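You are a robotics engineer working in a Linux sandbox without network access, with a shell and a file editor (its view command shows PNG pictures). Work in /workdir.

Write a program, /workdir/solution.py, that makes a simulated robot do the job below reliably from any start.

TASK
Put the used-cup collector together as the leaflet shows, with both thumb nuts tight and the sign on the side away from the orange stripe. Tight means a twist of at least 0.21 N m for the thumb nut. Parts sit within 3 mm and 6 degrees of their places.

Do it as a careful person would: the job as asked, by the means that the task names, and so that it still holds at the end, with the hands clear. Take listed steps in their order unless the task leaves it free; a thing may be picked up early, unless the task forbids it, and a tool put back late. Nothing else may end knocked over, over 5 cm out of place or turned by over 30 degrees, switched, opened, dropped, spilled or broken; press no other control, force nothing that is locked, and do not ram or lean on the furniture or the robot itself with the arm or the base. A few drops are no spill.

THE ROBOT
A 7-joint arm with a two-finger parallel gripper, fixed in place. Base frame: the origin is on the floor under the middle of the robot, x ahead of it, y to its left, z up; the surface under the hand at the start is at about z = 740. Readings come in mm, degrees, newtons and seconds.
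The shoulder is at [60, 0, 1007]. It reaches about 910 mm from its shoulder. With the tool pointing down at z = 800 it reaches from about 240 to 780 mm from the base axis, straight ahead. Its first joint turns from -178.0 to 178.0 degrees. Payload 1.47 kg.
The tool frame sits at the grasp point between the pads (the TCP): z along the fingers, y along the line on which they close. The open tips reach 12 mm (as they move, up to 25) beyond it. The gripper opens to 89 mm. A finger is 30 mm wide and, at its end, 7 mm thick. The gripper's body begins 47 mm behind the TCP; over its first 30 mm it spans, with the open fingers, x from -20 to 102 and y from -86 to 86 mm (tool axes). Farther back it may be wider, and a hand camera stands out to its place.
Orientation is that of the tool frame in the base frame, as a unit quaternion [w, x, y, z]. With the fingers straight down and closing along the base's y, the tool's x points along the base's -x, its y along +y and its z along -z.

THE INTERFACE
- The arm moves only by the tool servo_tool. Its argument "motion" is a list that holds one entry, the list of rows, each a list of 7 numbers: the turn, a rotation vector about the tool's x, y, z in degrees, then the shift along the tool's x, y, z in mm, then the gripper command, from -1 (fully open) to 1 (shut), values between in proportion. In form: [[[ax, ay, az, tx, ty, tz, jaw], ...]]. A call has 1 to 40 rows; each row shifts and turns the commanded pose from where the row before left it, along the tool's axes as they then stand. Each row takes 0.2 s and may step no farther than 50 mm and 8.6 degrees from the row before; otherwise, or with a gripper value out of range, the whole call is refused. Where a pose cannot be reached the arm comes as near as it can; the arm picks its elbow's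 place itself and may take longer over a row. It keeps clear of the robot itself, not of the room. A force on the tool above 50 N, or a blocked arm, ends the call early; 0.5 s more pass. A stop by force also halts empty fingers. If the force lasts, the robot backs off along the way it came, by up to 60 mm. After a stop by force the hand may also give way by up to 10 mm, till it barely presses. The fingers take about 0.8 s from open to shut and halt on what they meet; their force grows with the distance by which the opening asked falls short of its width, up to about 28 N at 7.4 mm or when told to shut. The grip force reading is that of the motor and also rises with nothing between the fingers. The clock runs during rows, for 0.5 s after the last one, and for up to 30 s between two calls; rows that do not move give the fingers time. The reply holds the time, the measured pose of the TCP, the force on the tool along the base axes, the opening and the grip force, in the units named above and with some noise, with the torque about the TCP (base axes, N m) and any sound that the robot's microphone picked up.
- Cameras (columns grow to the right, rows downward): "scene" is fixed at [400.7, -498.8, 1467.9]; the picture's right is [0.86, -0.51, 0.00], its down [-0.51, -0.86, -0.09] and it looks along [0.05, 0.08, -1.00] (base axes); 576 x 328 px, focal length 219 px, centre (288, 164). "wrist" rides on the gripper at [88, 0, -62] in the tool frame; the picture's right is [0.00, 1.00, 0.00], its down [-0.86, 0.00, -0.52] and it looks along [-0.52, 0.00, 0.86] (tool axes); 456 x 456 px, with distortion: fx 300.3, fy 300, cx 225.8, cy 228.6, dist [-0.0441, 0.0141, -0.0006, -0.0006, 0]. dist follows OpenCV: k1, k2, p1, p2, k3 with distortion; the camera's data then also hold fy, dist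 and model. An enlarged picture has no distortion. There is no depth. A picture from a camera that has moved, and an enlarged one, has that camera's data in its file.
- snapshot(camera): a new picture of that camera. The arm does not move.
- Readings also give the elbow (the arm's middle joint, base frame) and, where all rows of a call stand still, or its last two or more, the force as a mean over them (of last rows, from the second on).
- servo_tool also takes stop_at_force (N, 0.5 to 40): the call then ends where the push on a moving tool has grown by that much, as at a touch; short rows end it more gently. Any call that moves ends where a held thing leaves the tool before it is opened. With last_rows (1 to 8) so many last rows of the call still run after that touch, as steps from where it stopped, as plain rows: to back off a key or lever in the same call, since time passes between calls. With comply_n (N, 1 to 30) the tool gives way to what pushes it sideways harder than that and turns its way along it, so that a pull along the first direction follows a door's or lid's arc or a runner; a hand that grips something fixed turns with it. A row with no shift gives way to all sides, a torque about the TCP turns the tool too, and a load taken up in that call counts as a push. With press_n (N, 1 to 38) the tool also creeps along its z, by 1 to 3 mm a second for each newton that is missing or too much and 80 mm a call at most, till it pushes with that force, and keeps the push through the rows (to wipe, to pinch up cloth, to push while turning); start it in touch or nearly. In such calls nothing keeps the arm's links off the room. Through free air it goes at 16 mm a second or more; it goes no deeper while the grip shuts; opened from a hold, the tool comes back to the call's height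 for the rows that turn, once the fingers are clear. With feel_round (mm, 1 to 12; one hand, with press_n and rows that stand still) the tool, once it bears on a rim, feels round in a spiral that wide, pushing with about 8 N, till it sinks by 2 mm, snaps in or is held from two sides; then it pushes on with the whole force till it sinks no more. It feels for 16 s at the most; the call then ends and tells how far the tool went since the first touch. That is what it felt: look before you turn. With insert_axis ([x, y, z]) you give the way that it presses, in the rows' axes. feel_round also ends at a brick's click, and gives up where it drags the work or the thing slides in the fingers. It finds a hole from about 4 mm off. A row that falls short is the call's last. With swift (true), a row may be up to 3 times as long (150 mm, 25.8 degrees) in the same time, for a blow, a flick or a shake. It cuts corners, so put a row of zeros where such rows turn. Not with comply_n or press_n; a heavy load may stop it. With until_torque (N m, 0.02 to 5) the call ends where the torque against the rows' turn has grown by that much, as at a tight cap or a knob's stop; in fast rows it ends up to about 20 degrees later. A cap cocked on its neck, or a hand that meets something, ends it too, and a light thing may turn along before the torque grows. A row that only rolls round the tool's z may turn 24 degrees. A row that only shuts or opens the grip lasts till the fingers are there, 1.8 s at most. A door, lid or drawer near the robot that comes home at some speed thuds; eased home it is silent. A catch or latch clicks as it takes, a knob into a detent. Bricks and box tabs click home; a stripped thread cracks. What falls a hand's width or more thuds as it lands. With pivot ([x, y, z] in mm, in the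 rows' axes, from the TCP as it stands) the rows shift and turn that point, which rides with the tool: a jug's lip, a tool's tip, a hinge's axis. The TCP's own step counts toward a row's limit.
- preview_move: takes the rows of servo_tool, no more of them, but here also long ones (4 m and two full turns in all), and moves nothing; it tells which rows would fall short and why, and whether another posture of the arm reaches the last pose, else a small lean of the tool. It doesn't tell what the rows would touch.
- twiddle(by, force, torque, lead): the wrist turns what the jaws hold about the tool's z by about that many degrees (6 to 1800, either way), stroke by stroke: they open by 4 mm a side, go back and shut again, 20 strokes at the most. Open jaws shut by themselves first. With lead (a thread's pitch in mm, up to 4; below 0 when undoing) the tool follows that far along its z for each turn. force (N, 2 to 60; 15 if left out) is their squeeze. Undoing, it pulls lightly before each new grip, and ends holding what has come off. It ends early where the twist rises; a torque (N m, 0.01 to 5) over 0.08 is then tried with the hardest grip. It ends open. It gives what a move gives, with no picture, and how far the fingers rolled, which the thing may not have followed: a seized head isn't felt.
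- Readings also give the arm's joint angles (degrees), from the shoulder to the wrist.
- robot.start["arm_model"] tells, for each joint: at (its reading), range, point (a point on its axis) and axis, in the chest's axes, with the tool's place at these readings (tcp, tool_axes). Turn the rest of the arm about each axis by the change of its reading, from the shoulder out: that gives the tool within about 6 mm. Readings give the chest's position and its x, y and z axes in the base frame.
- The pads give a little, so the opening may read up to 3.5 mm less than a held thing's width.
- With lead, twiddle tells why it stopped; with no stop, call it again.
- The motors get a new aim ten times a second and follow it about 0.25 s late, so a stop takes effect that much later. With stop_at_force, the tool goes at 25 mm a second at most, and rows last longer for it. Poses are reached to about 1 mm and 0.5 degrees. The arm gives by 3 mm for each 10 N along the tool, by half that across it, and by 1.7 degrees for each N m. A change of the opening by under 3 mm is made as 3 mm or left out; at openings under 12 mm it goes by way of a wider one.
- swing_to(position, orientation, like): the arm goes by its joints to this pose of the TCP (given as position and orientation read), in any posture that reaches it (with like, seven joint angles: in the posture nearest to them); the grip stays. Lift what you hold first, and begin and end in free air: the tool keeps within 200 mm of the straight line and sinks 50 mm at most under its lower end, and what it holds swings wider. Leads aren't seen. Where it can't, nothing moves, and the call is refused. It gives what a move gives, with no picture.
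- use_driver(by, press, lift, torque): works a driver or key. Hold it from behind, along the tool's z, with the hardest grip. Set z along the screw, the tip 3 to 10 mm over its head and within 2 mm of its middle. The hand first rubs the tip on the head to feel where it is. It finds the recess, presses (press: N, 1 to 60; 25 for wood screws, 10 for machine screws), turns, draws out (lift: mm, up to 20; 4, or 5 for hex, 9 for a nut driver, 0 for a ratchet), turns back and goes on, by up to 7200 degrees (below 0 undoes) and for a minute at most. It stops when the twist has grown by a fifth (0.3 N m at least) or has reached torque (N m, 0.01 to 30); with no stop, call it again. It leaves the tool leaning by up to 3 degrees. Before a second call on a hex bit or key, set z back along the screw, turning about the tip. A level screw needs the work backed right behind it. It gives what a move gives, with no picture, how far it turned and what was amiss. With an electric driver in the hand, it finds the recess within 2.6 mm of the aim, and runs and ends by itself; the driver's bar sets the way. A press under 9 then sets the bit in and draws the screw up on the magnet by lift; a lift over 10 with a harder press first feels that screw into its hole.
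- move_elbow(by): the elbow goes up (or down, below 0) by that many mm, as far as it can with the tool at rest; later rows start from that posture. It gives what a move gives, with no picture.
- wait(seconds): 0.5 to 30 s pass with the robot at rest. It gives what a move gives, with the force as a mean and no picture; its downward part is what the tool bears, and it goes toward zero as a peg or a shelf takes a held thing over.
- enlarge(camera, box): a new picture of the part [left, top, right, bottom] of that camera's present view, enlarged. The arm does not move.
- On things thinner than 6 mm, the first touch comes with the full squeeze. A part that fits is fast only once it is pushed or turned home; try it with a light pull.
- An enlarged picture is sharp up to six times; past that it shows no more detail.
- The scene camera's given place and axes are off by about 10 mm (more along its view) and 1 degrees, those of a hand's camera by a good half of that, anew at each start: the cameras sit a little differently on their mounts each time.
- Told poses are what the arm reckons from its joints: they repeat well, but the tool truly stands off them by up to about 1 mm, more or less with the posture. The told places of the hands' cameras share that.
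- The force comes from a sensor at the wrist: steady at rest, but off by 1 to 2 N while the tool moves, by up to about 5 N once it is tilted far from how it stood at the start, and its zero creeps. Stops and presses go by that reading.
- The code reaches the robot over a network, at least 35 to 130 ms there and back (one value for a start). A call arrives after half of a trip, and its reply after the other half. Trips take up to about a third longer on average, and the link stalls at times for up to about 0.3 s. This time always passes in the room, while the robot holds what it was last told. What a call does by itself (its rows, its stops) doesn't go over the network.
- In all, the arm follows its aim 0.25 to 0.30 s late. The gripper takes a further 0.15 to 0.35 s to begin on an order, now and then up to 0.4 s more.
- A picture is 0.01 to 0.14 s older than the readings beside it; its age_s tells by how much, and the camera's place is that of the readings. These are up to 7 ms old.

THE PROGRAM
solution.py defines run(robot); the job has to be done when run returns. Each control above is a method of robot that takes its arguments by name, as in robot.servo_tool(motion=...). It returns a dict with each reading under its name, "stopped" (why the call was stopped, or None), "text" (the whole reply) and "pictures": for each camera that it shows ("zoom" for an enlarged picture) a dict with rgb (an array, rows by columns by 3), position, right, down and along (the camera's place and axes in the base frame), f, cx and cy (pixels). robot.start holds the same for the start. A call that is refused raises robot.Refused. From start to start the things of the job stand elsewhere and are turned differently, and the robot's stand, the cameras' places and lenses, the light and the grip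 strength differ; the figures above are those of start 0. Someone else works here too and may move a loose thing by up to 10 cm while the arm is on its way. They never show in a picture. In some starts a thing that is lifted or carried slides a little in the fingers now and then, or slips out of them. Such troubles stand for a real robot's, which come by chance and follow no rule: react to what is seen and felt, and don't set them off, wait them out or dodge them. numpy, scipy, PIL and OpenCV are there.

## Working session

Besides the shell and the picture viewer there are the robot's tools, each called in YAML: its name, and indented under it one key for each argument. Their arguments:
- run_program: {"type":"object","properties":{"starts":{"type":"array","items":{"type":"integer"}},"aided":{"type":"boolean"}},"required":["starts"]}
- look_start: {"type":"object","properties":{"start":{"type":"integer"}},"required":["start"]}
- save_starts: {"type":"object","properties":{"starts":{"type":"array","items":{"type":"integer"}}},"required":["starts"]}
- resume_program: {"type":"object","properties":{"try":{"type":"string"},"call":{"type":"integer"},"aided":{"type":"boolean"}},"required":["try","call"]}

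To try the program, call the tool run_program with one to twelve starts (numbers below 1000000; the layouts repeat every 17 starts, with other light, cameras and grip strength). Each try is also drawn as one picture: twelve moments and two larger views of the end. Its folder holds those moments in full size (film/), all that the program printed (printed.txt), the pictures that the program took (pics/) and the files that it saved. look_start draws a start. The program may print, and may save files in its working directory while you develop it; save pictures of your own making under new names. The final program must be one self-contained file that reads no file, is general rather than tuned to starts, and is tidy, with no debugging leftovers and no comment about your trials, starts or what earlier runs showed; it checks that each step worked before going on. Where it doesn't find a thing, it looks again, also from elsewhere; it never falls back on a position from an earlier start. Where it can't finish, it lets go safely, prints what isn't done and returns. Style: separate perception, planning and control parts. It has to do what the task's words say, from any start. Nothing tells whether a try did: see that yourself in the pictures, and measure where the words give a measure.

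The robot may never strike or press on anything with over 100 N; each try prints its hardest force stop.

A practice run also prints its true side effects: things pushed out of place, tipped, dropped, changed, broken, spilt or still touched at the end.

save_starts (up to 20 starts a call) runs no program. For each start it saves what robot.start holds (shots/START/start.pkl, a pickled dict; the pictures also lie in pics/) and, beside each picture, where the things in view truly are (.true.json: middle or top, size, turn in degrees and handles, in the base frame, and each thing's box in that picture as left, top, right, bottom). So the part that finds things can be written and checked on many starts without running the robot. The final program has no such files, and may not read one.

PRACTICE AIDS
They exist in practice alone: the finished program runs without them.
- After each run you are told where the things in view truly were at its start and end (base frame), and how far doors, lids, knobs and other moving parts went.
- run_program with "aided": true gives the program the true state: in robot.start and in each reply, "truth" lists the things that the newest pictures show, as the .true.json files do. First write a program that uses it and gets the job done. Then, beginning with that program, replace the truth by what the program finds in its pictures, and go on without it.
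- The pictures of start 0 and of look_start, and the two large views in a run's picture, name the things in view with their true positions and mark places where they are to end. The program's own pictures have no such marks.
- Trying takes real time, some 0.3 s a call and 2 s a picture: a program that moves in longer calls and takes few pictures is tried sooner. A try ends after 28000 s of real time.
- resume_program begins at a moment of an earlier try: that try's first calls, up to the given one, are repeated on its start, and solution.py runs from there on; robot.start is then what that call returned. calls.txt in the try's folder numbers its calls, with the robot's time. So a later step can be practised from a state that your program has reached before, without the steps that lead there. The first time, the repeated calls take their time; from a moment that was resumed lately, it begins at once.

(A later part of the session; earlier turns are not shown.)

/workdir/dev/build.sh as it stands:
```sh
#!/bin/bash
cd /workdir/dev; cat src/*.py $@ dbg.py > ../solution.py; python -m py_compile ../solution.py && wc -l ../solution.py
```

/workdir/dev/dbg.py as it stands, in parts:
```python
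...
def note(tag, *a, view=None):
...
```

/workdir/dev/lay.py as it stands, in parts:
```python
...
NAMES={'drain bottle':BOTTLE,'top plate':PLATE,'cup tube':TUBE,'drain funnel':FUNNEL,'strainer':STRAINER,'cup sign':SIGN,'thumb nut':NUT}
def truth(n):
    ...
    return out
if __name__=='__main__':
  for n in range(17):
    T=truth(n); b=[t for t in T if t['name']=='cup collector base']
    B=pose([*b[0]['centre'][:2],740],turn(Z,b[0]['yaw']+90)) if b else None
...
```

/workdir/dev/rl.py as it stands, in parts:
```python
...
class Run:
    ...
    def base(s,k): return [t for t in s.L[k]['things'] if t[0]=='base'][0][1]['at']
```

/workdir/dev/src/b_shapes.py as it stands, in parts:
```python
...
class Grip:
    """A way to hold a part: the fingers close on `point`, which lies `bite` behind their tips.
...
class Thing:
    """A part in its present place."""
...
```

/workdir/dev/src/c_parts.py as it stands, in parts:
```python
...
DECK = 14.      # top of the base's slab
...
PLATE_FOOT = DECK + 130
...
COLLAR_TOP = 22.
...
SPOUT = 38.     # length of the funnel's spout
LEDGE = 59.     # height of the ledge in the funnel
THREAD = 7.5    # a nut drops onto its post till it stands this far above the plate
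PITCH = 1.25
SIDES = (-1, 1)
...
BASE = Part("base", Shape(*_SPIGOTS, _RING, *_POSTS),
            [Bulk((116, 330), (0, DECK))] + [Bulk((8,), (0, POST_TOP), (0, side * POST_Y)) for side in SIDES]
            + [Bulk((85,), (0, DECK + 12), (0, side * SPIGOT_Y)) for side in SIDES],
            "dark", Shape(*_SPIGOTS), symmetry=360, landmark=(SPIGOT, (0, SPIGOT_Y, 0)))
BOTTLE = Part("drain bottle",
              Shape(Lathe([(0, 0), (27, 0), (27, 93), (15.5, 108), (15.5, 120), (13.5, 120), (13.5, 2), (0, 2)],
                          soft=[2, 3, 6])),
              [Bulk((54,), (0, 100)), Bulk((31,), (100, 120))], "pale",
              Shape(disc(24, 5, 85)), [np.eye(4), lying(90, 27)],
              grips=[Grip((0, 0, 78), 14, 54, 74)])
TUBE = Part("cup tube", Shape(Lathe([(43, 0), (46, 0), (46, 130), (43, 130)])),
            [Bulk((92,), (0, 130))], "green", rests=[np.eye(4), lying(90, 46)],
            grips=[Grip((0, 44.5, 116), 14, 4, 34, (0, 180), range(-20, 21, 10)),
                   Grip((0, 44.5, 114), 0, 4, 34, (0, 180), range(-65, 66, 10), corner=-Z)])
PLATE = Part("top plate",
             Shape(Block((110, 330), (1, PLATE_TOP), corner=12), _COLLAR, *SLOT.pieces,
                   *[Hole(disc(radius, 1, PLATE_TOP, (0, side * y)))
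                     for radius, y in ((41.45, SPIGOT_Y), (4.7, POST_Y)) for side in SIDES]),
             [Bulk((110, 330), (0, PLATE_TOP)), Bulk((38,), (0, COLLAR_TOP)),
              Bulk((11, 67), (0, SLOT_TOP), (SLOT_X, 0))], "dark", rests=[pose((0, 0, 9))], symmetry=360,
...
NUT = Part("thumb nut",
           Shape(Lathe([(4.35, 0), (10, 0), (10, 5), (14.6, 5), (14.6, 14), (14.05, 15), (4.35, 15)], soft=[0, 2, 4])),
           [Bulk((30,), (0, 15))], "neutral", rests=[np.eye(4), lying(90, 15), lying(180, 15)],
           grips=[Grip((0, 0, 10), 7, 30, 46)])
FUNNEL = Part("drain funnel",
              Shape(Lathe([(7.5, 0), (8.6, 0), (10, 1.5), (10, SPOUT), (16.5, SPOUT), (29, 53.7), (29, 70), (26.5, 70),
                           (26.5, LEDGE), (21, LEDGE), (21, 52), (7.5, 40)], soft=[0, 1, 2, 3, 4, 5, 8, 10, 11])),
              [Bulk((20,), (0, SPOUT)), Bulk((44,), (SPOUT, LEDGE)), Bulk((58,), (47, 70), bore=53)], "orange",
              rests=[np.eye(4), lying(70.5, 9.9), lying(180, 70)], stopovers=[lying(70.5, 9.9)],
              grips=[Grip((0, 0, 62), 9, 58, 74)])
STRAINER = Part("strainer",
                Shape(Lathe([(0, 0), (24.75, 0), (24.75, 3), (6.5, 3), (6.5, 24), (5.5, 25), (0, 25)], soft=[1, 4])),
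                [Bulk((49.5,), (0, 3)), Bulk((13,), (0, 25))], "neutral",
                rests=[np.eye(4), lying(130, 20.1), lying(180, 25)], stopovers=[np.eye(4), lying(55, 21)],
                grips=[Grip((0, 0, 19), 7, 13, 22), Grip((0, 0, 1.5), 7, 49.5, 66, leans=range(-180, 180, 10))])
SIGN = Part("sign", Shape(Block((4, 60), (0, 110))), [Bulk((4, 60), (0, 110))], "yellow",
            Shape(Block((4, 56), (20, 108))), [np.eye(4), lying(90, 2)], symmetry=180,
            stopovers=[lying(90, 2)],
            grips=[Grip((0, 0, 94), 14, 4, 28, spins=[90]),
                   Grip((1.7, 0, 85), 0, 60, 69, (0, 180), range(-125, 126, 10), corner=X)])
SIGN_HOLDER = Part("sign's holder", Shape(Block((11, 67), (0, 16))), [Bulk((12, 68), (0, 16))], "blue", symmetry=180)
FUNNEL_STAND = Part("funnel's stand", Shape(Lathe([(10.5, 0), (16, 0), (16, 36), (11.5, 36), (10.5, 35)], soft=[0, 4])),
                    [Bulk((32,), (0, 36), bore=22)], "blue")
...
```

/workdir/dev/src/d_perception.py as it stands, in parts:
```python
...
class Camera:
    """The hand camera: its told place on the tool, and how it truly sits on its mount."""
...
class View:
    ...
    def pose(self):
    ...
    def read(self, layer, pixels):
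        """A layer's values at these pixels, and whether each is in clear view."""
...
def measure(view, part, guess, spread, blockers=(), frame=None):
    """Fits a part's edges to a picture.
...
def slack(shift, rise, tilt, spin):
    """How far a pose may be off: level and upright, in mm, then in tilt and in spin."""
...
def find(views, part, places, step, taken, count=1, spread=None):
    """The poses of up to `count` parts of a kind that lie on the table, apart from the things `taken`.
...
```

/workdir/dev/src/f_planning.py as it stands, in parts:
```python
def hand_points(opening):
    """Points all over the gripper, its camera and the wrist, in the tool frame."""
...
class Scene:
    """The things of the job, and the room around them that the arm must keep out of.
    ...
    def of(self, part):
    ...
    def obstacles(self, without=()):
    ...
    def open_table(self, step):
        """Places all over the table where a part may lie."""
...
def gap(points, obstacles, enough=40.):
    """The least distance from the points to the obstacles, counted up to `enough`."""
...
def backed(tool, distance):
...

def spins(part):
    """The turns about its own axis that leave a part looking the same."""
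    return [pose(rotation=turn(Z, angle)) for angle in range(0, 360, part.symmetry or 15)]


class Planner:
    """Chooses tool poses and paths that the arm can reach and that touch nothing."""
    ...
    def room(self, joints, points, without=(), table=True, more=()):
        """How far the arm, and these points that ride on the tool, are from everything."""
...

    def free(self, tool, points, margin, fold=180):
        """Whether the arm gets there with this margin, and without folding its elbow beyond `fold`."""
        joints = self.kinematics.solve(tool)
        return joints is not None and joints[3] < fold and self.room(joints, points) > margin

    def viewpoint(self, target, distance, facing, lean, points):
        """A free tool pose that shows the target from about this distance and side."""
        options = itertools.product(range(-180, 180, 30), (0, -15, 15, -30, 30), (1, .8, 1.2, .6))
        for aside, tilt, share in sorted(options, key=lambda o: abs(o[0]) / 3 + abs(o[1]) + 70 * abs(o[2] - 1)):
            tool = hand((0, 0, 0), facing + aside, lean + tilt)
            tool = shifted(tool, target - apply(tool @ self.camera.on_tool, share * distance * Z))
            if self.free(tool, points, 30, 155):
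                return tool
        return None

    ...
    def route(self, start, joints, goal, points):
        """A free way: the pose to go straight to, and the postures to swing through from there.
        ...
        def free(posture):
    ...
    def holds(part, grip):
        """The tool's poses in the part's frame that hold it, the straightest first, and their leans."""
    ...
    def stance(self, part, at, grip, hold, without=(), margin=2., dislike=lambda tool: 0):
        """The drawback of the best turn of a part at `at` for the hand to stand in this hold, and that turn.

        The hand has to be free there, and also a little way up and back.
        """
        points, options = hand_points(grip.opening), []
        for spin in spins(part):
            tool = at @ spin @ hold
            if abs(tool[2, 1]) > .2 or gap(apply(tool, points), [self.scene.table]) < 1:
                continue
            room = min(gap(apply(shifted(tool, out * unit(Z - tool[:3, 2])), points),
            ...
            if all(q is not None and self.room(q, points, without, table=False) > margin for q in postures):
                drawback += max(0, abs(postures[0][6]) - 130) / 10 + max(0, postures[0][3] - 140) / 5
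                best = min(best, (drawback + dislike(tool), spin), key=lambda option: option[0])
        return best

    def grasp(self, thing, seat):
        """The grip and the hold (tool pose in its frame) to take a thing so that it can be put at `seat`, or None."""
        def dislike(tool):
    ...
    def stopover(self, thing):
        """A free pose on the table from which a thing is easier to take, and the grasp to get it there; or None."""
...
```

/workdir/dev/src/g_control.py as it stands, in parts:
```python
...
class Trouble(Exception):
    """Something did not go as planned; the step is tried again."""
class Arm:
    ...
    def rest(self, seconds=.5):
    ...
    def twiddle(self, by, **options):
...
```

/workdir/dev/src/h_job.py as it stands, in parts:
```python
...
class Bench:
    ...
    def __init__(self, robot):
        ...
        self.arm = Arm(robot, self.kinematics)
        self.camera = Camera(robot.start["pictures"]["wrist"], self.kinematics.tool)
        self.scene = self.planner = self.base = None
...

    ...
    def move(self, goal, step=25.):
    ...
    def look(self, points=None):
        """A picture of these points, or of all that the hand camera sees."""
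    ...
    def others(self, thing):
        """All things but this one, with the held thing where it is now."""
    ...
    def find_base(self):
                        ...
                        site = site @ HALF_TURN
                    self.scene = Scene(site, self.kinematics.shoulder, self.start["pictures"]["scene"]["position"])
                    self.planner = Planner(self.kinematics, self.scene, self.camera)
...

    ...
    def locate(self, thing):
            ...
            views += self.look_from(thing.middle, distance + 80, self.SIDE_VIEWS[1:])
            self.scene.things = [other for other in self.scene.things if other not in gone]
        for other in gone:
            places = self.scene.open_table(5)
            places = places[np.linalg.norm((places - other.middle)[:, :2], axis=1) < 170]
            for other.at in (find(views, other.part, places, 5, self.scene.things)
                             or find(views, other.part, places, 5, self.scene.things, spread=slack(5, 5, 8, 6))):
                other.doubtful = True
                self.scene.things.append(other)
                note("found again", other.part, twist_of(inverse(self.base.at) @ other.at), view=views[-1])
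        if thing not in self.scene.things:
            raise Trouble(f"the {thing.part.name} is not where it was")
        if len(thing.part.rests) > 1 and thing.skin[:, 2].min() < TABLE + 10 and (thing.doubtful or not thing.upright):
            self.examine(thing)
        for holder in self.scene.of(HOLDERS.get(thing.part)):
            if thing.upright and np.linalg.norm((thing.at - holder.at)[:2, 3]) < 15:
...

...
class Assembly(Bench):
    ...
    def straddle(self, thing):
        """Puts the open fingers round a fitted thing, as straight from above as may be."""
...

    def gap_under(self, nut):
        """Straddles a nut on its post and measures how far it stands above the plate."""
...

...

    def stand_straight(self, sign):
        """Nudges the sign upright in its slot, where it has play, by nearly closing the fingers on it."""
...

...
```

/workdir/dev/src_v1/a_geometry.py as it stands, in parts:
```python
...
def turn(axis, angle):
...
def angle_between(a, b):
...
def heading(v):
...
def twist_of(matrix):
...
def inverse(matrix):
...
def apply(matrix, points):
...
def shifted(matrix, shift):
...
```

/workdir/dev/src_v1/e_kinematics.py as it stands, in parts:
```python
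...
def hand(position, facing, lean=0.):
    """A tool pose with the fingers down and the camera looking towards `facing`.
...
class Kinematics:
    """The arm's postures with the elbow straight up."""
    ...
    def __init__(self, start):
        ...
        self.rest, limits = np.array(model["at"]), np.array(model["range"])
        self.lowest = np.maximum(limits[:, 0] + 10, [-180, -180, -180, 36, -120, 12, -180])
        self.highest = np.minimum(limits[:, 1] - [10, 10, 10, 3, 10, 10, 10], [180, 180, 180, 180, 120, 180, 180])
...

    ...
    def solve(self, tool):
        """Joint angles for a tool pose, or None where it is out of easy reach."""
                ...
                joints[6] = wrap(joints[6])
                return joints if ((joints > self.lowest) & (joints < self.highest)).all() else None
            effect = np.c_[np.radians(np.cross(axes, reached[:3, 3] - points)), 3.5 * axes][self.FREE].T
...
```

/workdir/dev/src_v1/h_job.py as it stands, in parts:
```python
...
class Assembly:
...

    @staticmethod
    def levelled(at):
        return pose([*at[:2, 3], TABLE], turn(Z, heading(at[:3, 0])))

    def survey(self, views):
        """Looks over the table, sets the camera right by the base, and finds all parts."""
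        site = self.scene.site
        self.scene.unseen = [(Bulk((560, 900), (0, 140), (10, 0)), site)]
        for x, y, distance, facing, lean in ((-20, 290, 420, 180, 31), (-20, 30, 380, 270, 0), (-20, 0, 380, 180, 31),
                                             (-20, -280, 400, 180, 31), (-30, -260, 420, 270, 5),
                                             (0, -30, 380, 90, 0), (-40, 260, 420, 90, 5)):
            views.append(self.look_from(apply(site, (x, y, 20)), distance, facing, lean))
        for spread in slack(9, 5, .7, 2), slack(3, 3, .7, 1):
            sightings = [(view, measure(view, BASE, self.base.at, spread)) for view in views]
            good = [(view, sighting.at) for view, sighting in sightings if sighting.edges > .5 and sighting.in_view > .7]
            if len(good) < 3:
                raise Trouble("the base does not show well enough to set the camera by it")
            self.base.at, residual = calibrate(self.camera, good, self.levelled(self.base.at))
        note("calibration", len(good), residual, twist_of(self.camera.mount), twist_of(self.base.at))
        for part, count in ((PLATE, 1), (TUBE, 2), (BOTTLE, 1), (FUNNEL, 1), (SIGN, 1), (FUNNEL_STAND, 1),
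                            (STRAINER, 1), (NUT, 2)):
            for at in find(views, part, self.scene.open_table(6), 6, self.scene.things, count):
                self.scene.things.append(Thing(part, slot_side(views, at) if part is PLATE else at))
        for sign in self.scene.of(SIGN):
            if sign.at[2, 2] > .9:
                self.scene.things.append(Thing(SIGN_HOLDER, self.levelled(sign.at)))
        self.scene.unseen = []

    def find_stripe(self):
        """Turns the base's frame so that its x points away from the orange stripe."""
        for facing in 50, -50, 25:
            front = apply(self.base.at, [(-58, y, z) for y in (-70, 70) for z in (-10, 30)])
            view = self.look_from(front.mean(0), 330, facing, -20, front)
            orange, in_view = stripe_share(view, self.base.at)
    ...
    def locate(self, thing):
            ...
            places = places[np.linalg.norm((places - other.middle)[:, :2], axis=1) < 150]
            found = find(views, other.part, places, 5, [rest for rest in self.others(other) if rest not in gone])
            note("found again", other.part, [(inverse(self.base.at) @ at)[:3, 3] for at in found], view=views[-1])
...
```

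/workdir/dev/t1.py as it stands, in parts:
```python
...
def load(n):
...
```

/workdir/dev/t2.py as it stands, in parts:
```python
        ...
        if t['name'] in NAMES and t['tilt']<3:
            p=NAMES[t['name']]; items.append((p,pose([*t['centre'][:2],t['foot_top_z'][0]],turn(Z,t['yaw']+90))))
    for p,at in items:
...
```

```bash
cd /workdir/dev; python - <<'E'
def sub(f, a, b, n=1):
    s=open(f).read(); assert s.count(a)==n, (f, a, s.count(a)); open(f,'w').write(s.replace(a,b))
f='src/h_job.py'
s=open(f).read()
a=s.index('    def gap_under(self, nut):'); b=s.index('    def stand_straight')
s=s[:a]+'''    @staticmethod
    def gap_under(nut):
        return THREAD + (nut.at - nut.seat)[2, 3]

    def turn_nut(self, nut, turns, **options):
        """Turns a nut on its post and measures where that leaves it; returns why the turning stopped, if it did."""
        self.straddle(nut)
        self.arm.twiddle(360 * turns, lead=PITCH * np.sign(turns), **options)
        stopped = self.arm.stopped or ""
        view = self.look(nut.middle + 1.5 * (nut.skin - nut.middle))
        expected = shifted(nut.at, -min(turns * PITCH, self.gap_under(nut)) * Z)
        sighting = measure(view, NUT, expected, slack(.1, 3, .1, .1))
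        nut.at = shifted(nut.at, (sighting.at - nut.at)[2, 3] * Z)
        note("turned", sighting, NUT, turns, stopped, "gap", self.gap_under(nut), view=view)
        self.move(backed(self.arm.aim, 40))
        return stopped

    def run_down(self, nut):
        """Turns a nut down its thread till it nearly meets the plate; bearing on it alone, it would lever it up."""
        while (gap := self.gap_under(nut)) > 1.7:
            self.turn_nut(nut, min((gap - 1) / PITCH, 2.5))
            if self.gap_under(nut) > gap - .1:
                self.turn_nut(nut, -.5)
                raise Trouble("a thumb nut does not run down its thread")

    def tighten(self, nut):
        if "torque asked for" not in self.turn_nut(nut, 2.5, torque=self.TWIST):
            raise Trouble("a thumb nut has not taken the full twist")
        if self.gap_under(nut) > 1.7:
            self.turn_nut(nut, -1)
            raise Trouble("a thumb nut is fast but not down on the plate")

'''+s[b:]
a=s.index('''            self.scene.things = [other for other in self.scene.things if other not in gone]'''); b=s.index('''        if len(thing.part.rests) > 1''')
s=s[:a]+'''        for other in gone:
            places = self.scene.open_table(5)
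            places = places[np.linalg.norm((places - other.middle)[:, :2], axis=1) < 170]
            taken = [rest for rest in self.scene.things if rest not in gone or rest.doubtful and rest is not other]
            found = (find(views, other.part, places, 5, taken)
                     or find(views, other.part, places, 5, taken, spread=slack(5, 5, 8, 6)))
            note("found again", other.part, [twist_of(inverse(self.base.at) @ at) for at in found], view=views[-1])
            if found:
                other.at, other.doubtful = found[0], True
            elif other is thing:
                self.scene.things.remove(thing)
                raise Trouble(f"the {thing.part.name} is not where it was")
'''+s[b:]
s=s.replace('''        for other in gone:
            places = self.scene.open_table(5)''','''        while gone:
            other, places = gone.pop(), self.scene.open_table(5)''').replace('''[rest for rest in self.scene.things if rest not in gone or rest.doubtful and rest is not other]''','''[rest for rest in self.others(other) if rest not in gone]''')
open(f,'w').write(s)
E
cat > t7.py <<'E'
from lay import *
def scene_of(n):
    T=truth(n); b=[t for t in T if t['name']=='cup collector base']
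    B=pose([*b[0]['centre'][:2],740],turn(Z,b[0]['yaw']+90)) if b else pose([510,-100,740])
    s=pickle.load(open(f'/workdir/shots/{n}/start.pkl','rb')); K=Kinematics(s); cam=Camera(s['pictures']['wrist'],K.tool)
    S=Scene(B,K.shoulder,s['pictures']['scene']['position']); S.things=[Thing(BASE,B),Thing(SIGN_HOLDER,B@pose((-95,-335,0)))]
    for t in T:
        if t['name'] in NAMES:
            p=NAMES[t['name']]; at=pose([*t['centre'][:2],t['foot_top_z'][0] if p is not PLATE else 750],turn(Z,t['yaw']+90))
            if t['tilt']>60:
                at=pose([*t['centre'][:2],740],turn(Z,{0:heading(B[:3,0])-60,5:-125,12:100}[n]))@p.rests[1]; at=shifted(at,(np.array(t['centre'])-apply(at,p.middle))*[1,1,0]); S.things.append(Thing(FUNNEL_STAND,B@pose((0,-333,0))))
            elif p is FUNNEL: S.things.append(Thing(FUNNEL_STAND,at))
            S.things.append(Thing(p,at))
    return S,K,cam
def jobs_of(S):
    B=S.site; PL=B@pose((0,0,PLATE_FOOT)); FU=PL@pose((0,0,COLLAR_TOP-SPOUT))
    return [(S.of(BOTTLE)[0],B@pose((0,0,DECK)))]+[(t,B@pose((0,s*82,DECK))) for t,s in zip(S.of(TUBE),SIDES)]+[(S.of(PLATE)[0],PL)]+[(t,PL@pose((0,s*147,13.5))) for t,s in zip(S.of(NUT),SIDES)]+[(S.of(FUNNEL)[0],FU),(S.of(STRAINER)[0],FU@pose((0,0,LEDGE))),(S.of(SIGN)[0],PL@pose((45,0,6)))]
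if __name__=='__main__':
  for n in map(int,sys.argv[1:]):
    S,K,cam=scene_of(n); P=Planner(K,S,cam); B=S.site
    out=[]
    for th,seat in jobs_of(S):
        t0=time.time(); g=P.grasp(th,seat); p=th.part
        if g is None: out.append(p.name[-6:]+' NONE'); th.at=seat; th.loose=False; continue
        g,h=g
        tool=th.at@h; d,spin=P.stance(p,seat,g,h,[th]); t2=seat@spin@h; t1_=time.time()
        pts=np.vstack([hand_points(g.width),apply(inverse(h),p.skin)])
        S.things.remove(th); q=K.solve(shifted(tool,40*Z)); r=P.route(shifted(tool,40*Z),q,shifted(t2,40*Z),pts); S.things.append(th); th.at=seat; th.loose=False
        f=lambda T:'%d'%(angle_between(T[:3,2],-Z))
        out.append('%s%s %s>%s r%s(%.0f,%.0f)'%(p.name[-4:],"'"*p.grips.index(g),f(tool),f(t2),'NONE' if r is None else '%d@%d'%(len(r[1]),r[0][2,3]-740),t1_-t0,time.time()-t1_))
    print(n,'|'.join(out),flush=True)
E
(python t7.py 0 1 2 3 4 5 6 7 8 > o1.txt 2>&1 & python t7.py 9 10 11 12 13 14 15 16 > o2.txt 2>&1; wait); cat o1.txt o2.txt
```

```text
Traceback (most recent call last):
  File "/workdir/dev/t7.py", line 1, in <module>
    from lay import *
  File "/workdir/dev/lay.py", line 1, in <module>
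    from env import *
  File "/workdir/dev/env.py", line 2, in <module>
    for f in sorted(glob.glob('/workdir/dev/src/*.py')): exec(compile(open(f).read(),f,'exec'))
                                                         ~~~~^^^^^^^^^^^^^^^^^^^^^^^^^^^^^^^^^^
  File "/workdir/dev/src/c_parts.py", line 37, in <module>
    Shape(disc(24, 5, 85)), [np.eye(4), lying(90, 27)],
                                        ^^^^^
NameError: name 'lying' is not defined. Did you mean: 'Thing'?
Traceback (most recent call last):
  File "/workdir/dev/t7.py", line 1, in <module>
    from lay import *
  File "/workdir/dev/lay.py", line 1, in <module>
    from env import *
  File "/workdir/dev/env.py", line 2, in <module>
    for f in sorted(glob.glob('/workdir/dev/src/*.py')): exec(compile(open(f).read(),f,'exec'))
                                                         ~~~~^^^^^^^^^^^^^^^^^^^^^^^^^^^^^^^^^^
  File "/workdir/dev/src/c_parts.py", line 37, in <module>
    Shape(disc(24, 5, 85)), [np.eye(4), lying(90, 27)],
                                        ^^^^^
NameError: name 'lying' is not defined. Did you mean: 'Thing'?
```

```bash
cd /workdir/dev; cat >> src/b_shapes.py <<'E'


def lying(tilt, height):
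    return pose((0, 0, height), turn(Y, tilt))


E
(python t7.py 0 1 2 3 4 5 6 7 8 > o1.txt 2>&1 & python t7.py 9 10 11 12 13 14 15 16 > o2.txt 2>&1; wait); cat o1.txt o2.txt
```

```text
0 ttle 0>0 r1@233(1,1)|tube 0>0 r1@206(3,1)|tube 0>0 r1@246(1,1)|late 0>0 r1@202(1,2)| nut 0>0 r1@187(1,1)| nut 0>0 r1@175(2,1)|nnel 9>80 r1@202(2,1)|iner 0>0 r1@197(3,0)|sign 0>0 r1@224(0,1)
1 ttle 0>0 r1@269(1,1)|tube 0>0 r1@286(1,1)|tube 0>0 r1@246(1,1)|late 0>0 r1@162(1,1)| nut 0>0 r1@187(1,0)| nut 0>0 r1@187(1,1)|nnel 0>0 r1@233(1,0)|iner 0>0 r1@237(3,0)|sign 0>0 r1@144(0,1)
2 ttle 0>0 r1@246(1,1)|tube 0>0 r1@286(1,1)|tube 19>19 r1@246(3,1)|late 0>0 r1@162(0,1)| nut 0>0 r1@187(1,1)| nut 0>0 r1@227(1,0)|nnel 39>39 r1@231(5,1)|iner 0>0 r1@197(3,0)|sign 0>0 r1@224(0,1)
3 ttle 0>0 r1@269(1,1)|tube 0>0 r1@286(2,1)|tube 0>0 r1@166(1,1)|late 0>0 r1@162(1,1)| nut 0>0 r1@187(1,1)| nut 0>0 r1@187(1,1)|nnel 0>0 r1@221(1,1)|iner 0>0 r1@197(3,1)|sign 0>0 r1@144(0,1)
4 ttle 0>0 r1@269(1,1)|tube 0>0 r1@286(1,1)|tube 0>0 r1@206(1,1)|late 0>0 r1@189(1,1)| nut 0>0 r1@187(1,1)| nut 0>0 r1@187(1,1)|nnel 29>29 r1@251(4,1)|iner 0>0 r1@184(2,0)|sign 0>0 r1@184(0,1)
5 ttle 0>0 r1@233(1,1)|tube 0>0 r1@286(3,1)|tube 0>0 r1@166(1,1)|late 0>0 r1@153(1,1)| nut 0>0 r1@187(1,1)| nut 0>0 r1@187(1,1)|nnel 40>29 r1@199(1,1)|iner 9>9 r2@156(2,2)|sign 0>0 r1@144(0,1)
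6 ttle 0>0 r1@269(1,1)|tube 0>0 r1@286(1,1)|tube 0>0 r1@286(1,1)|late 0>0 r1@162(0,1)| nut 0>0 r1@187(1,1)| nut 0>0 r1@227(1,1)|nnel 9>9 r1@257(2,0)|iner 0>0 r1@184(4,1)|sign 0>0 r1@184(0,1)
7 ttle 0>0 r1@269(1,1)|tube 0>0 r1@286(1,1)|tube 0>0 r1@206(1,1)|late 0>0 r1@162(0,1)| nut 0>0 r1@147(1,1)| nut 9>9 r1@227(1,1)|nnel 0>0 r1@234(1,1)|iner 0>0 r1@197(4,1)|sign 0>0 r1@144(0,1)
8 ttle 0>0 r2@161(1,1)|tube 0>0 r1@286(2,1)|tube 0>0 r1@206(1,1)|late 0>0 r1@153(0,1)| nut 0>0 r1@187(1,1)| nut 0>0 r1@187(2,1)|nnel 0>0 r1@274(1,1)|iner 0>0 r1@197(3,1)|sign 0>0 r1@304(0,1)
9 ttle 0>0 r1@233(1,2)|tube 0>0 r1@286(2,1)|tube 0>0 r1@166(2,1)|late 0>0 r1@202(0,1)| nut 0>0 r1@147(2,2)| nut 0>0 r1@187(1,2)|nnel 9>9 r1@221(5,1)|iner 0>0 r1@197(5,1)|sign 0>0 r1@184(0,1)
10 ttle 0>0 r1@286(1,1)|tube 0>0 r1@286(1,1)|tube 0>0 r1@166(2,1)|late 0>0 r1@162(0,1)| nut 0>0 r1@187(1,1)| nut 0>0 r1@187(1,1)|nnel 29>29 r2@147(3,1)|iner 0>0 r1@197(3,1)|sign 0>0 r1@264(0,1)
11 ttle 0>0 r1@233(1,1)|tube 0>0 r1@238(1,1)|tube 0>0 r1@166(1,1)|late 0>0 r1@162(0,1)| nut 0>0 r1@175(1,0)| nut 9>9 r1@227(1,1)|nnel 0>0 r1@221(1,1)|iner 0>0 r1@157(2,1)|sign 0>0 r1@144(0,1)
12 ttle 0>0 r1@326(1,1)|tube 0>0 r1@286(1,1)|tube 0>0 r1@166(1,1)|late 4>4 r1@122(0,1)| nut 0>0 r1@187(1,1)| nut 0>0 r1@246(1,1)|nnel 10>59 r1@190(2,1)|iner 0>0 r1@197(4,1)|sign 0>0 r1@144(0,1)
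13 ttle 0>0 r1@340(1,1)|tube 0>0 r1@286(1,1)|tube 0>0 r1@206(1,1)|late 0>0 r1@162(1,1)| nut 0>0 r1@187(1,1)| nut 0>0 r1@227(1,1)|nnel 19>19 r1@185(5,1)|iner 0>0 r1@197(3,1)|sign 0>0 r1@264(0,0)
14 ttle 0>0 r2@197(1,1)|tube 0>0 r1@286(1,1)|tube 0>0 r1@273(2,1)|late 0>0 r1@162(1,1)| nut 0>0 r1@139(1,1)| nut 0>0 r1@227(1,1)|nnel 9>9 r2@149(3,1)|iner 0>0 r1@197(3,1)|sign 0>0 r2@144(0,1)
15 ttle 0>0 r1@269(1,1)|tube 0>0 r1@273(2,1)|tube 0>0 r1@206(1,1)|late 0>0 r1@153(1,1)| nut 0>0 r1@187(1,0)| nut 0>0 r1@187(1,1)|nnel 9>9 r2@154(2,2)|iner 0>0 r2@197(3,1)|sign 0>0 r1@323(0,1)
16 ttle 0>0 r1@269(1,1)|tube 0>0 r1@286(1,1)|tube 0>0 r1@246(1,1)|late 0>0 r1@162(0,1)| nut 0>0 r1@187(1,0)| nut 0>0 r1@187(1,1)|nnel 0>0 r1@234(1,0)|iner 9>9 r1@196(3,0)|sign 0>0 r1@224(0,1)
```

```bash
cd /workdir/dev; cat > t14.py <<'E'
from t7 import *
rng=np.random.default_rng(1)
def solve(P,S,th,depth=0):
    g=P.grasp(th,th.seat)
    if g:
        tool=th.at@g[1]; sp=P.stance(th.part,th.seat,g[0],g[1],[th])[1]
        return '%d>%d'%(angle_between(tool[:3,2],-Z),angle_between((th.seat@sp@g[1])[:3,2],-Z))
    if depth>1: return 'FAIL'
    s=P.stopover(th)
    if s is None: return 'NONE'
    th.at=s[0] if th.part is not STRAINER else pose(s[0][:3,3]*[1,1,0]+[0,0,740])
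    return 'so,'+solve(P,S,th,depth+1)
for n in map(int,sys.argv[2:]):
    S,K,cam=scene_of(n); P=Planner(K,S,cam); out=[]
    for th,seat in jobs_of(S):
        p=th.part; th.seat=seat; src=th.at
        for ri,rest in enumerate(p.rests):
            if ri==0 or p.name[-4:] not in sys.argv[1].split(','): continue
            res=[]
            for k in range(4 if p is SIGN else 2):
                for _ in range(100):
                    a=rng.uniform(0,360) if p is not SIGN else heading(S.site[:3,0])+180*(k%2)+rng.normal(0,20)
                    at=pose([*src[:2,3],740],turn(Z,a))@pose((rng.uniform(5,35),0,0))@rest
                    if p is SIGN and k>1: at=at@pose(2*SIGN.middle,turn(X,180))
                    th.at=at
                    if gap(th.skin,S.obstacles([th]))>1: break
                t0=time.time(); res.append(solve(P,S,th)+('(%.0fs)'%(time.time()-t0) if time.time()-t0>15 else ''))
            out.append('%s%d: %s'%(p.name[-4:],ri,' '.join(res)))
        th.at=seat; th.loose=False
    print(n,' | '.join(out),flush=True)
E
(timeout 550 python t14.py sign 0 2 5 7 9 12 14 3 10 > o1.txt 2>&1 & timeout 550 python t14.py "ttle,tube, nut,nnel,iner" 6 7 2 > o2.txt 2>&1; wait); cat o1.txt o2.txt
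```

```text
0 sign1: so,54>34 54>34 55>34 55>34
2 sign1: NONE NONE NONE NONE
5 sign1: so,64>24 64>24 55>34 55>34
7 sign1: so,54>34 so,54>34 55>34 55>34
9 sign1: NONE NONE NONE NONE
12 sign1: so,64>24 65>24 so,64>24 55>34
14 sign1: so,54>34 54>34 55>34 so,54>34
3 sign1: so,34>54 54>34 55>34 35>54
10 sign1: NONE NONE NONE NONE
6 ttle1: 19>70 49>39 | tube1: 70>19 70>19 | tube1: 44>45 NONE |  nut1: 39>50 39>50 |  nut2: NONE NONE |  nut1: 0>89 so,0>89 |  nut2: NONE NONE | nnel1: NONE 30>39 | nnel2: NONE NONE | iner1: so,0>0 so,0>0 | iner2: NONE(76s) NONE(64s)
7 ttle1: NONE NONE | tube1: NONE 70>19 | tube1: 34>55 34>55 |  nut1: 0>89 so,0>89 |  nut2: NONE NONE |  nut1: NONE NONE |  nut2: NONE NONE | nnel1: so,50>19 so,50>19 | nnel2: NONE NONE | iner1: so,0>0 NONE | iner2: NONE(73s) NONE(66s)
```

```bash
cd /workdir/dev; cat > t15.py <<'E'
from t7 import *
def setup(n,part):
    S,K,cam=scene_of(n); P=Planner(K,S,cam)
    for th,seat in jobs_of(S):
        if th.part is part: th.seat=seat; return S,P,th
        th.at=seat; th.loose=False
def places(P,th,at,g):
    return [(l,round(P.stance(th.part,at,g,h,[th])[0])) for h,l in P.holds(th.part,g) if P.stance(th.part,at,g,h,[th])[1] is not None]
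for n in (2,9,10,7):
    S,P,th=setup(n,SIGN); print(n,'base r',np.linalg.norm(S.site[:2,3]-[60,0]),'seat',places(P,th,th.seat,SIGN.grips[1]))
    for a in (0,90,180,270):
        print('   flat',a,places(P,th,S.site@pose((-100,290,0),turn(Z,a))@SIGN.rests[1],SIGN.grips[1]))
S,P,th=setup(7,BOTTLE); print('seat',places(P,th,th.seat,BOTTLE.grips[0]))
for a in (0,90,180,270): print('   lying',a,places(P,th,pose([*th.at[:2,3],740],turn(Z,a))@BOTTLE.rests[1],BOTTLE.grips[0]))
E
timeout 550 python t15.py
```

```text
2 base r 602.0797289396148 seat [(25, 9), (35, 13)]
   flat 0 [(75, 9), (75, 6), (85, 7), (85, 4), (95, 6), (95, 4), (105, 8), (105, 6), (115, 9), (115, 9)]
   flat 90 [(55, 16), (65, 10), (75, 6), (85, 4), (95, 4), (95, 9), (105, 6), (105, 6), (115, 9), (115, 9), (125, 14), (125, 14)]
   flat 180 [(55, 14), (55, 13), (75, 6), (75, 6), (85, 4), (85, 5), (95, 4), (95, 6), (105, 6), (105, 9), (115, 9), (115, 12), (125, 14), (125, 17)]
   flat 270 [(85, 15), (85, 15), (105, 8), (105, 8), (115, 11), (115, 11), (125, 14), (125, 15)]
9 base r 517.6504612187649 seat [(25, 9), (35, 13)]
   flat 0 [(65, 12), (65, 9), (75, 9), (75, 6), (85, 6), (85, 4), (95, 5), (95, 4), (105, 6), (105, 6), (115, 9), (115, 9), (125, 14), (125, 14)]
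   flat 90 [(55, 16), (65, 11), (75, 7), (85, 4), (95, 4), (95, 9), (105, 6), (105, 6), (115, 9), (115, 9), (125, 14), (125, 14)]
   flat 180 [(35, 29), (45, 21), (55, 14), (55, 14), (65, 9), (65, 9), (75, 6), (75, 6), (85, 4), (85, 4), (95, 4), (95, 5), (105, 6), (105, 8), (115, 9), (115, 12), (125, 14), (125, 16)]
   flat 270 [(85, 15), (85, 15), (105, 8), (105, 9), (115, 11), (115, 12), (125, 14), (125, 16)]
10 base r 517.6504612187649 seat [(25, 9), (35, 13)]
   flat 0 [(65, 12), (65, 9), (75, 9), (75, 6), (85, 6), (85, 4), (95, 5), (95, 4), (105, 6), (105, 6), (115, 9), (115, 9), (125, 14), (125, 14)]
   flat 90 [(55, 16), (65, 11), (75, 7), (85, 4), (95, 4), (95, 9), (105, 6), (105, 6), (115, 9), (115, 9), (125, 14), (125, 14)]
   flat 180 [(35, 29), (45, 21), (55, 14), (55, 14), (65, 9), (65, 9), (75, 6), (75, 6), (85, 4), (85, 4), (95, 4), (95, 5), (105, 6), (105, 8), (115, 9), (115, 12), (125, 14), (125, 16)]
   flat 270 [(85, 15), (85, 15), (105, 8), (105, 9), (115, 11), (115, 12), (125, 14), (125, 16)]
7 base r 403.11288741492746 seat [(25, 12), (25, 11), (35, 20), (35, 17)]
   flat 0 [(45, 23), (55, 18), (55, 15), (65, 12), (65, 9), (75, 8), (75, 6), (85, 5), (85, 4), (95, 4), (95, 4), (105, 6), (105, 6), (115, 9), (115, 9), (125, 14), (125, 14)]
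   flat 90 [(55, 17), (65, 12), (75, 8), (85, 6), (95, 5), (95, 9), (105, 6), (105, 6), (115, 9), (115, 9), (125, 14), (125, 14)]
   flat 180 [(35, 29), (45, 22), (55, 15), (55, 15), (65, 10), (65, 10), (75, 7), (75, 7), (85, 5), (85, 5), (95, 4), (95, 4), (105, 6), (105, 7), (115, 9), (115, 11), (125, 14), (125, 16)]
   flat 270 [(85, 16), (85, 16), (105, 8), (105, 10), (115, 11), (115, 13), (125, 14), (125, 17)]
seat [(0, 3), (10, 5), (10, 5), (20, 9), (20, 7), (30, 12), (30, 11), (40, 17), (40, 17), (50, 23), (50, 24), (60, 35), (60, 31), (70, 40)]
   lying 0 []
   lying 90 [(110, 16), (120, 20)]
   lying 180 []
   lying 270 []
```

```bash
cd /workdir/dev; cat > t16.py <<'E'
from t7 import *
s=pickle.load(open(f'/workdir/shots/2/start.pkl','rb')); print(s['arm_model']['range']); K=Kinematics(s); print(np.diff(K.points,axis=0), K.tool[:3,3]-K.points[-1])
K.lowest[:]=-360; K.highest[:]=360
for x,z in ((450,980),(560,980),(700,980),(350,750),(500,750),(650,750)):
    print(x,z,[(l,None if (q:=K.solve(hand((x,-50,z),0,l))) is None else q[[1,3,4,5]].round().astype(int).tolist()) for l in (-70,-55,-40,40,55,70,90)])
E
python t16.py
```

```text
[[-175.0, 175.0], [-116.0, 118.0], [-175.0, 175.0], [-3.0, 181.0], [-175.0, 175.0], [-95.0, 178.0], [-175.0, 175.0]]
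[[   0.      0.      0.  ]
 [   1.     -1.7   293.  ]
 [  27.52  -44.69   -0.4 ]
 [ 182.52 -297.53   39.  ]
 [   0.      0.      0.  ]
 [  39.73  -64.68  -97.  ]] [   0.1    0.1 -149.8]
450 980 [(-70, [-14, 179, -28, -56]), (-55, [-33, 156, 128, -3]), (-40, [-38, 166, 18, 14]), (40, [19, 92, -3, 109]), (55, [33, 77, -5, 125]), (70, [46, 62, -6, 141]), (90, [65, 42, -11, 162])]
560 980 [(-70, [4, 159, -16, -53]), (-55, [-7, 153, -38, -24]), (-40, [-13, 146, 20, 7]), (40, [49, 44, -3, 127]), (55, None), (70, None), (90, None)]
700 980 [(-70, [22, 130, -12, -42]), (-55, [15, 125, -35, -17]), (-40, [12, 118, 14, 10]), (40, None), (55, None), (70, None), (90, None)]
350 750 [(-70, [26, 178, 143, 89]), (-55, [3, 178, 159, 56]), (-40, [35, 180, -15, -72]), (40, [24, 129, -5, 68]), (55, [36, 114, -5, 84]), (70, [49, 100, -5, 101]), (90, [67, 81, -6, 122])]
500 750 [(-70, [61, 147, -12, -98]), (-55, [45, 155, -11, -75]), (-40, [29, 157, -11, -46]), (40, [45, 90, -3, 85]), (55, [61, 66, -4, 107]), (70, None), (90, None)]
650 750 [(-70, [60, 124, -8, -73]), (-55, [47, 129, -9, -52]), (-40, [38, 128, -12, -27]), (40, None), (55, None), (70, None), (90, None)]
```

```bash
cd /workdir/dev; python - <<'E'
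def sub(f, a, b, n=1):
    s=open(f).read(); assert s.count(a)==n, (f, a, s.count(a)); open(f,'w').write(s.replace(a,b))
f='src/e_kinematics.py'
sub(f,'[-180, -180, -180, 36, -120, 12, -180]','[-180, -180, -180, 36, -120, -60, -180]')
sub(f,'''                return joints if ((joints > self.lowest) & (joints < self.highest)).all() else None''',
'''                within = ((joints > self.lowest) & (joints < self.highest)).all()
                return joints if within and abs(joints[5]) > 12 else None  # a straight wrist moves badly''')
f='src/f_planning.py'
sub(f,'''    def free(self, tool, points, margin, fold=180):
        """Whether the arm gets there with this margin, and without folding its elbow beyond `fold`."""
        joints = self.kinematics.solve(tool)
        return joints is not None and joints[3] < fold and self.room(joints, points) > margin''','''    def free(self, tool, points, margin, most_strain=np.inf):
        """Whether the arm gets there with this margin."""
        joints = self.kinematics.solve(tool)
        return joints is not None and strain(joints) < most_strain and self.room(joints, points) > margin''')
sub(f,'self.free(tool, points, 30, 155)','self.free(tool, points, 30, 3.5)')
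sub(f,'''                drawback += max(0, abs(postures[0][6]) - 130) / 10 + max(0, postures[0][3] - 140) / 5
                best = min(best, (drawback + dislike(tool), spin), key=lambda option: option[0])''','''                best = min(best, (drawback + strain(postures[0]) + dislike(tool), spin), key=lambda option: option[0])''')
sub(f,'''def spins(part):''','''def strain(joints):
    """How awkward a posture is: the elbow folded far, the wrist bent back, or the hand rolled near its limit."""
    return max(0, joints[3] - 140) / 5 + 12 * (joints[5] < 0) + max(0, abs(joints[6]) - 130) / 10


def spins(part):''')
f='src/c_parts.py'
sub(f,'grips=[Grip((0, 0, 78), 14, 54, 74)])','grips=[Grip((0, 0, 78), 14, 54, 74), Grip((0, 0, 45), 14, 54, 66)])')
sub(f,'grips=[Grip((0, 0, 10), 7, 30, 46)])','grips=[Grip((0, 0, 10), 7, 30, 46), Grip((0, 0, 14), 0, 30, 40, corner=Z)])')
sub(f,'''rests=[np.eye(4), lying(90, 15), lying(180, 15)],
''','''rests=[np.eye(4), lying(90, 15), lying(180, 15)],
           stopovers=[np.eye(4), lying(90, 15), lying(90, 22)],
''')
sub(f,'grips=[Grip((0, 0, 62), 9, 58, 74)])','grips=[Grip((0, 0, 62), 9, 58, 74), Grip((0, 0, 69), 0, 58, 68, corner=Z)])')
sub(f,'rests=[np.eye(4), lying(130, 20.1), lying(180, 25)], stopovers','rests=[np.eye(4), lying(130, 20.1)], stopovers')
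sub(f,'Grip((0, 0, 1.5), 7, 49.5, 66, leans=range(-180, 180, 10))','Grip((0, 0, 1.5), 7, 49.5, 66)')
E
(timeout 560 python t14.py sign 2 9 10 7 0 5 12 14 > o1.txt 2>&1 & timeout 560 python t14.py "ttle,tube, nut,nnel,iner" 6 7 2 > o2.txt 2>&1; wait); cat o1.txt o2.txt
```

```text
2 sign1: so,14>75 24>65 25>65 25>65
9 sign1: so,24>65 34>54 35>54 35>54
10 sign1: so,24>65 34>54 35>54 35>54
7 sign1: so,54>34 so,54>34 55>34 55>34
0 sign1: so,54>34 54>34 so,54>34 so,54>34
5 sign1: so,64>24 64>24 55>34 55>34
12 sign1: so,64>24 64>24 65>24 55>34
14 sign1: so,54>34 54>34 55>34 so,54>34
6 ttle1: 19>70 49>39 | tube1: 70>19 70>19 | tube1: 44>45 NONE |  nut1: 39>50 39>50 |  nut2: so,0>89(21s) so,0>89(19s) |  nut1: 39>50 so,0>89 |  nut2: so,39>50(22s) NONE(28s) | nnel1: NONE 30>39 | nnel2: NONE NONE | iner1: so,0>0 so,0>0
7 ttle1: NONE NONE | tube1: NONE NONE | tube1: 70>19 34>55 |  nut1: so,0>89 0>89 |  nut2: NONE(33s) NONE(32s) |  nut1: NONE NONE |  nut2: so,0>89(18s) so,0>89(18s) | nnel1: so,50>19 so,50>19 | nnel2: NONE NONE | iner1: so,0>0 NONE
2 ttle1: NONE NONE | tube1: 70>19 70>19 | tube1: NONE 44>45 |  nut1: 39>50 39>50 |  nut2: so,59>29(24s) so,59>29(23s) |  nut1: so,0>89 0>89 |  nut2: NONE(31s) NONE(30s) | nnel1: 30>39 NONE | nnel2: NONE NONE | iner1: so,0>0 so,0>0
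```

```bash
cd /workdir/dev; ./build.sh; python -m pyflakes ../solution.py 2>/dev/null | head
```

```text
1730 ../solution.py
```

run_program:
  starts: [126,124]

```text
start 126: the program ran to its end; ended at 521 s after 336 calls; force stops 0; side effects: none; picture: runs/028_start126/film.png
truly, at the start (base frame, mm): drain bottle middle [453.0, -208.0, 800.0], turned -87.0 degrees; top plate middle [295.0, 50.0, 761.0], turned -90.0 degrees; cup tube middle [275.0, 349.0, 805.0], turned 141.0 degrees; cup tube middle [419.0, 308.0, 805.0], turned 11.0 degrees; drain funnel middle [510.0, -299.0, 775.0], turned 178.0 degrees; strainer middle [314.0, -206.0, 752.0], turned -28.0 degrees; cup sign middle [366.0, -285.0, 795.0], turned -90.0 degrees; thumb nut middle [237.0, -155.0, 747.0], turned 105.0 degrees; thumb nut middle [321.0, -286.0, 747.0], turned 69.0 degrees; cup collector leaflet middle [645.0, 48.0, 973.0], turned -91.0 degrees; cup collector base middle [460.0, 50.0, 824.0], turned -90.0 degrees
truly, at the end (base frame, mm): drain bottle middle [460.0, 50.0, 814.0], turned -132.0 degrees; top plate middle [459.0, 51.0, 895.0], turned -90.0 degrees; cup tube middle [460.0, 132.0, 819.0], turned 141.0 degrees; cup tube middle [460.0, -31.0, 819.0], turned -170.0 degrees; drain funnel middle [510.0, -299.0, 775.0], turned 178.0 degrees; strainer middle [314.0, -206.0, 752.0], turned -28.0 degrees; cup sign middle [367.0, -285.0, 795.0], turned -90.0 degrees; thumb nut middle [460.0, -97.0, 905.0], turned -120.0 degrees; thumb nut middle [277.0, -299.0, 747.0], turned 147.0 degrees; cup collector leaflet middle [645.0, 48.0, 973.0], turned -91.0 degrees; cup collector base middle [460.0, 50.0, 824.0], turned -90.0 degrees
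truly, parts that move: brown tea-break box left inner wall turns from 90 (shut) to 0 (open) degrees: 0 at the start, 0 to 0 on the way, 0 at the end; brown tea-break box left wall top turns from 90 (shut) to 0 (open) degrees: 0 at the start, 0 to 0 on the way, 0 at the end; brown tea-break box left back ear turns from 90 (shut) to 0 (open) degrees: 0 at the start, 0 to 0 on the way, 0 at the end; brown tea-break box left lid wing turns from 90 (shut) to 0 (open) degrees: 0 at the start, 0 to 0 on the way, 0 at the end; brown tea-break box left outer wall turns from 90 (shut) to 0 (open) degrees: -0 at the start, -0 to -0 on the way, -0 at the end
Trying again: the arm was stopped on its way (stopped in row 3: the held thing left the tool; the commanded pose is now the measured one).
Trying again: there is no way to take the thumb nut.
Trying again: there is no way to take the thumb nut.
Trying again: there is no way to take the thumb nut.
Trying again: there is no way to take the thumb nut.
Trying again: there is no way to take the thumb nut.
Stopped: there is no way to take the thumb nut. Not done: the thumb nuts, the funnel, the strainer, the sign.
real 390 s, cpu 108 s

start 124: the program ran to its end; ended at 246 s after 150 calls; force stops 0; side effects: none; picture: runs/028_start124/film.png
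truly, at the start (base frame, mm): drain bottle middle [342.0, -292.0, 800.0], turned -12.0 degrees; top plate middle [308.0, -77.0, 761.0], turned -92.0 degrees; cup tube middle [289.0, 207.0, 805.0], turned 135.0 degrees; cup tube middle [474.0, 307.0, 805.0], turned 51.0 degrees; drain funnel middle [444.0, -433.0, 760.0], turned -49.0 degrees; strainer middle [624.0, -316.0, 752.0], turned -77.0 degrees; cup sign middle [366.0, -385.0, 795.0], turned -90.0 degrees; thumb nut middle [305.0, -408.0, 747.0], turned 80.0 degrees; thumb nut middle [232.0, -326.0, 747.0], turned 43.0 degrees; green tea pack middle [310.0, -560.0, 749.0], turned -86.0 degrees; brown tea-break box left inner wall middle [193.0, -686.0, 741.0], turned to 0.0 degrees (shut 90.0, open 0.0)
truly, at the end (base frame, mm): drain bottle middle [434.0, 39.0, 792.0], turned 14.0 degrees; top plate middle [308.0, -77.0, 761.0], turned -92.0 degrees; cup tube middle [289.0, 207.0, 805.0], turned 135.0 degrees; cup tube middle [474.0, 307.0, 805.0], turned 51.0 degrees; drain funnel middle [444.0, -433.0, 760.0], turned -49.0 degrees; strainer middle [624.0, -316.0, 752.0], turned -77.0 degrees; cup sign middle [366.0, -385.0, 795.0], turned -90.0 degrees; thumb nut middle [305.0, -408.0, 747.0], turned 80.0 degrees; thumb nut middle [232.0, -326.0, 747.0], turned 43.0 degrees; cup collector leaflet middle [644.0, -50.0, 973.0], turned -90.0 degrees; cup collector base middle [460.0, -50.0, 824.0], turned -90.0 degrees
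truly, parts that move: brown tea-break box left inner wall turns from 90 (shut) to 0 (open) degrees: 0 at the start, 0 to 0 on the way, 0 at the end
Trying again: the arm was stopped on its way (the held thing left the tool; the commanded pose is now the measured one).
Trying again: the drain bottle is not where it was.
Trying again: the drain bottle is not where it was.
Trying again: the drain bottle is not where it was.
Trying again: the drain bottle is not where it was.
Trying again: the drain bottle is not where it was.
Stopped: the drain bottle is not where it was. Not done: the drain bottle, the cup tubes, the top plate, the thumb nuts, the funnel, the strainer, the sign.
real 197 s, cpu 85 s
```

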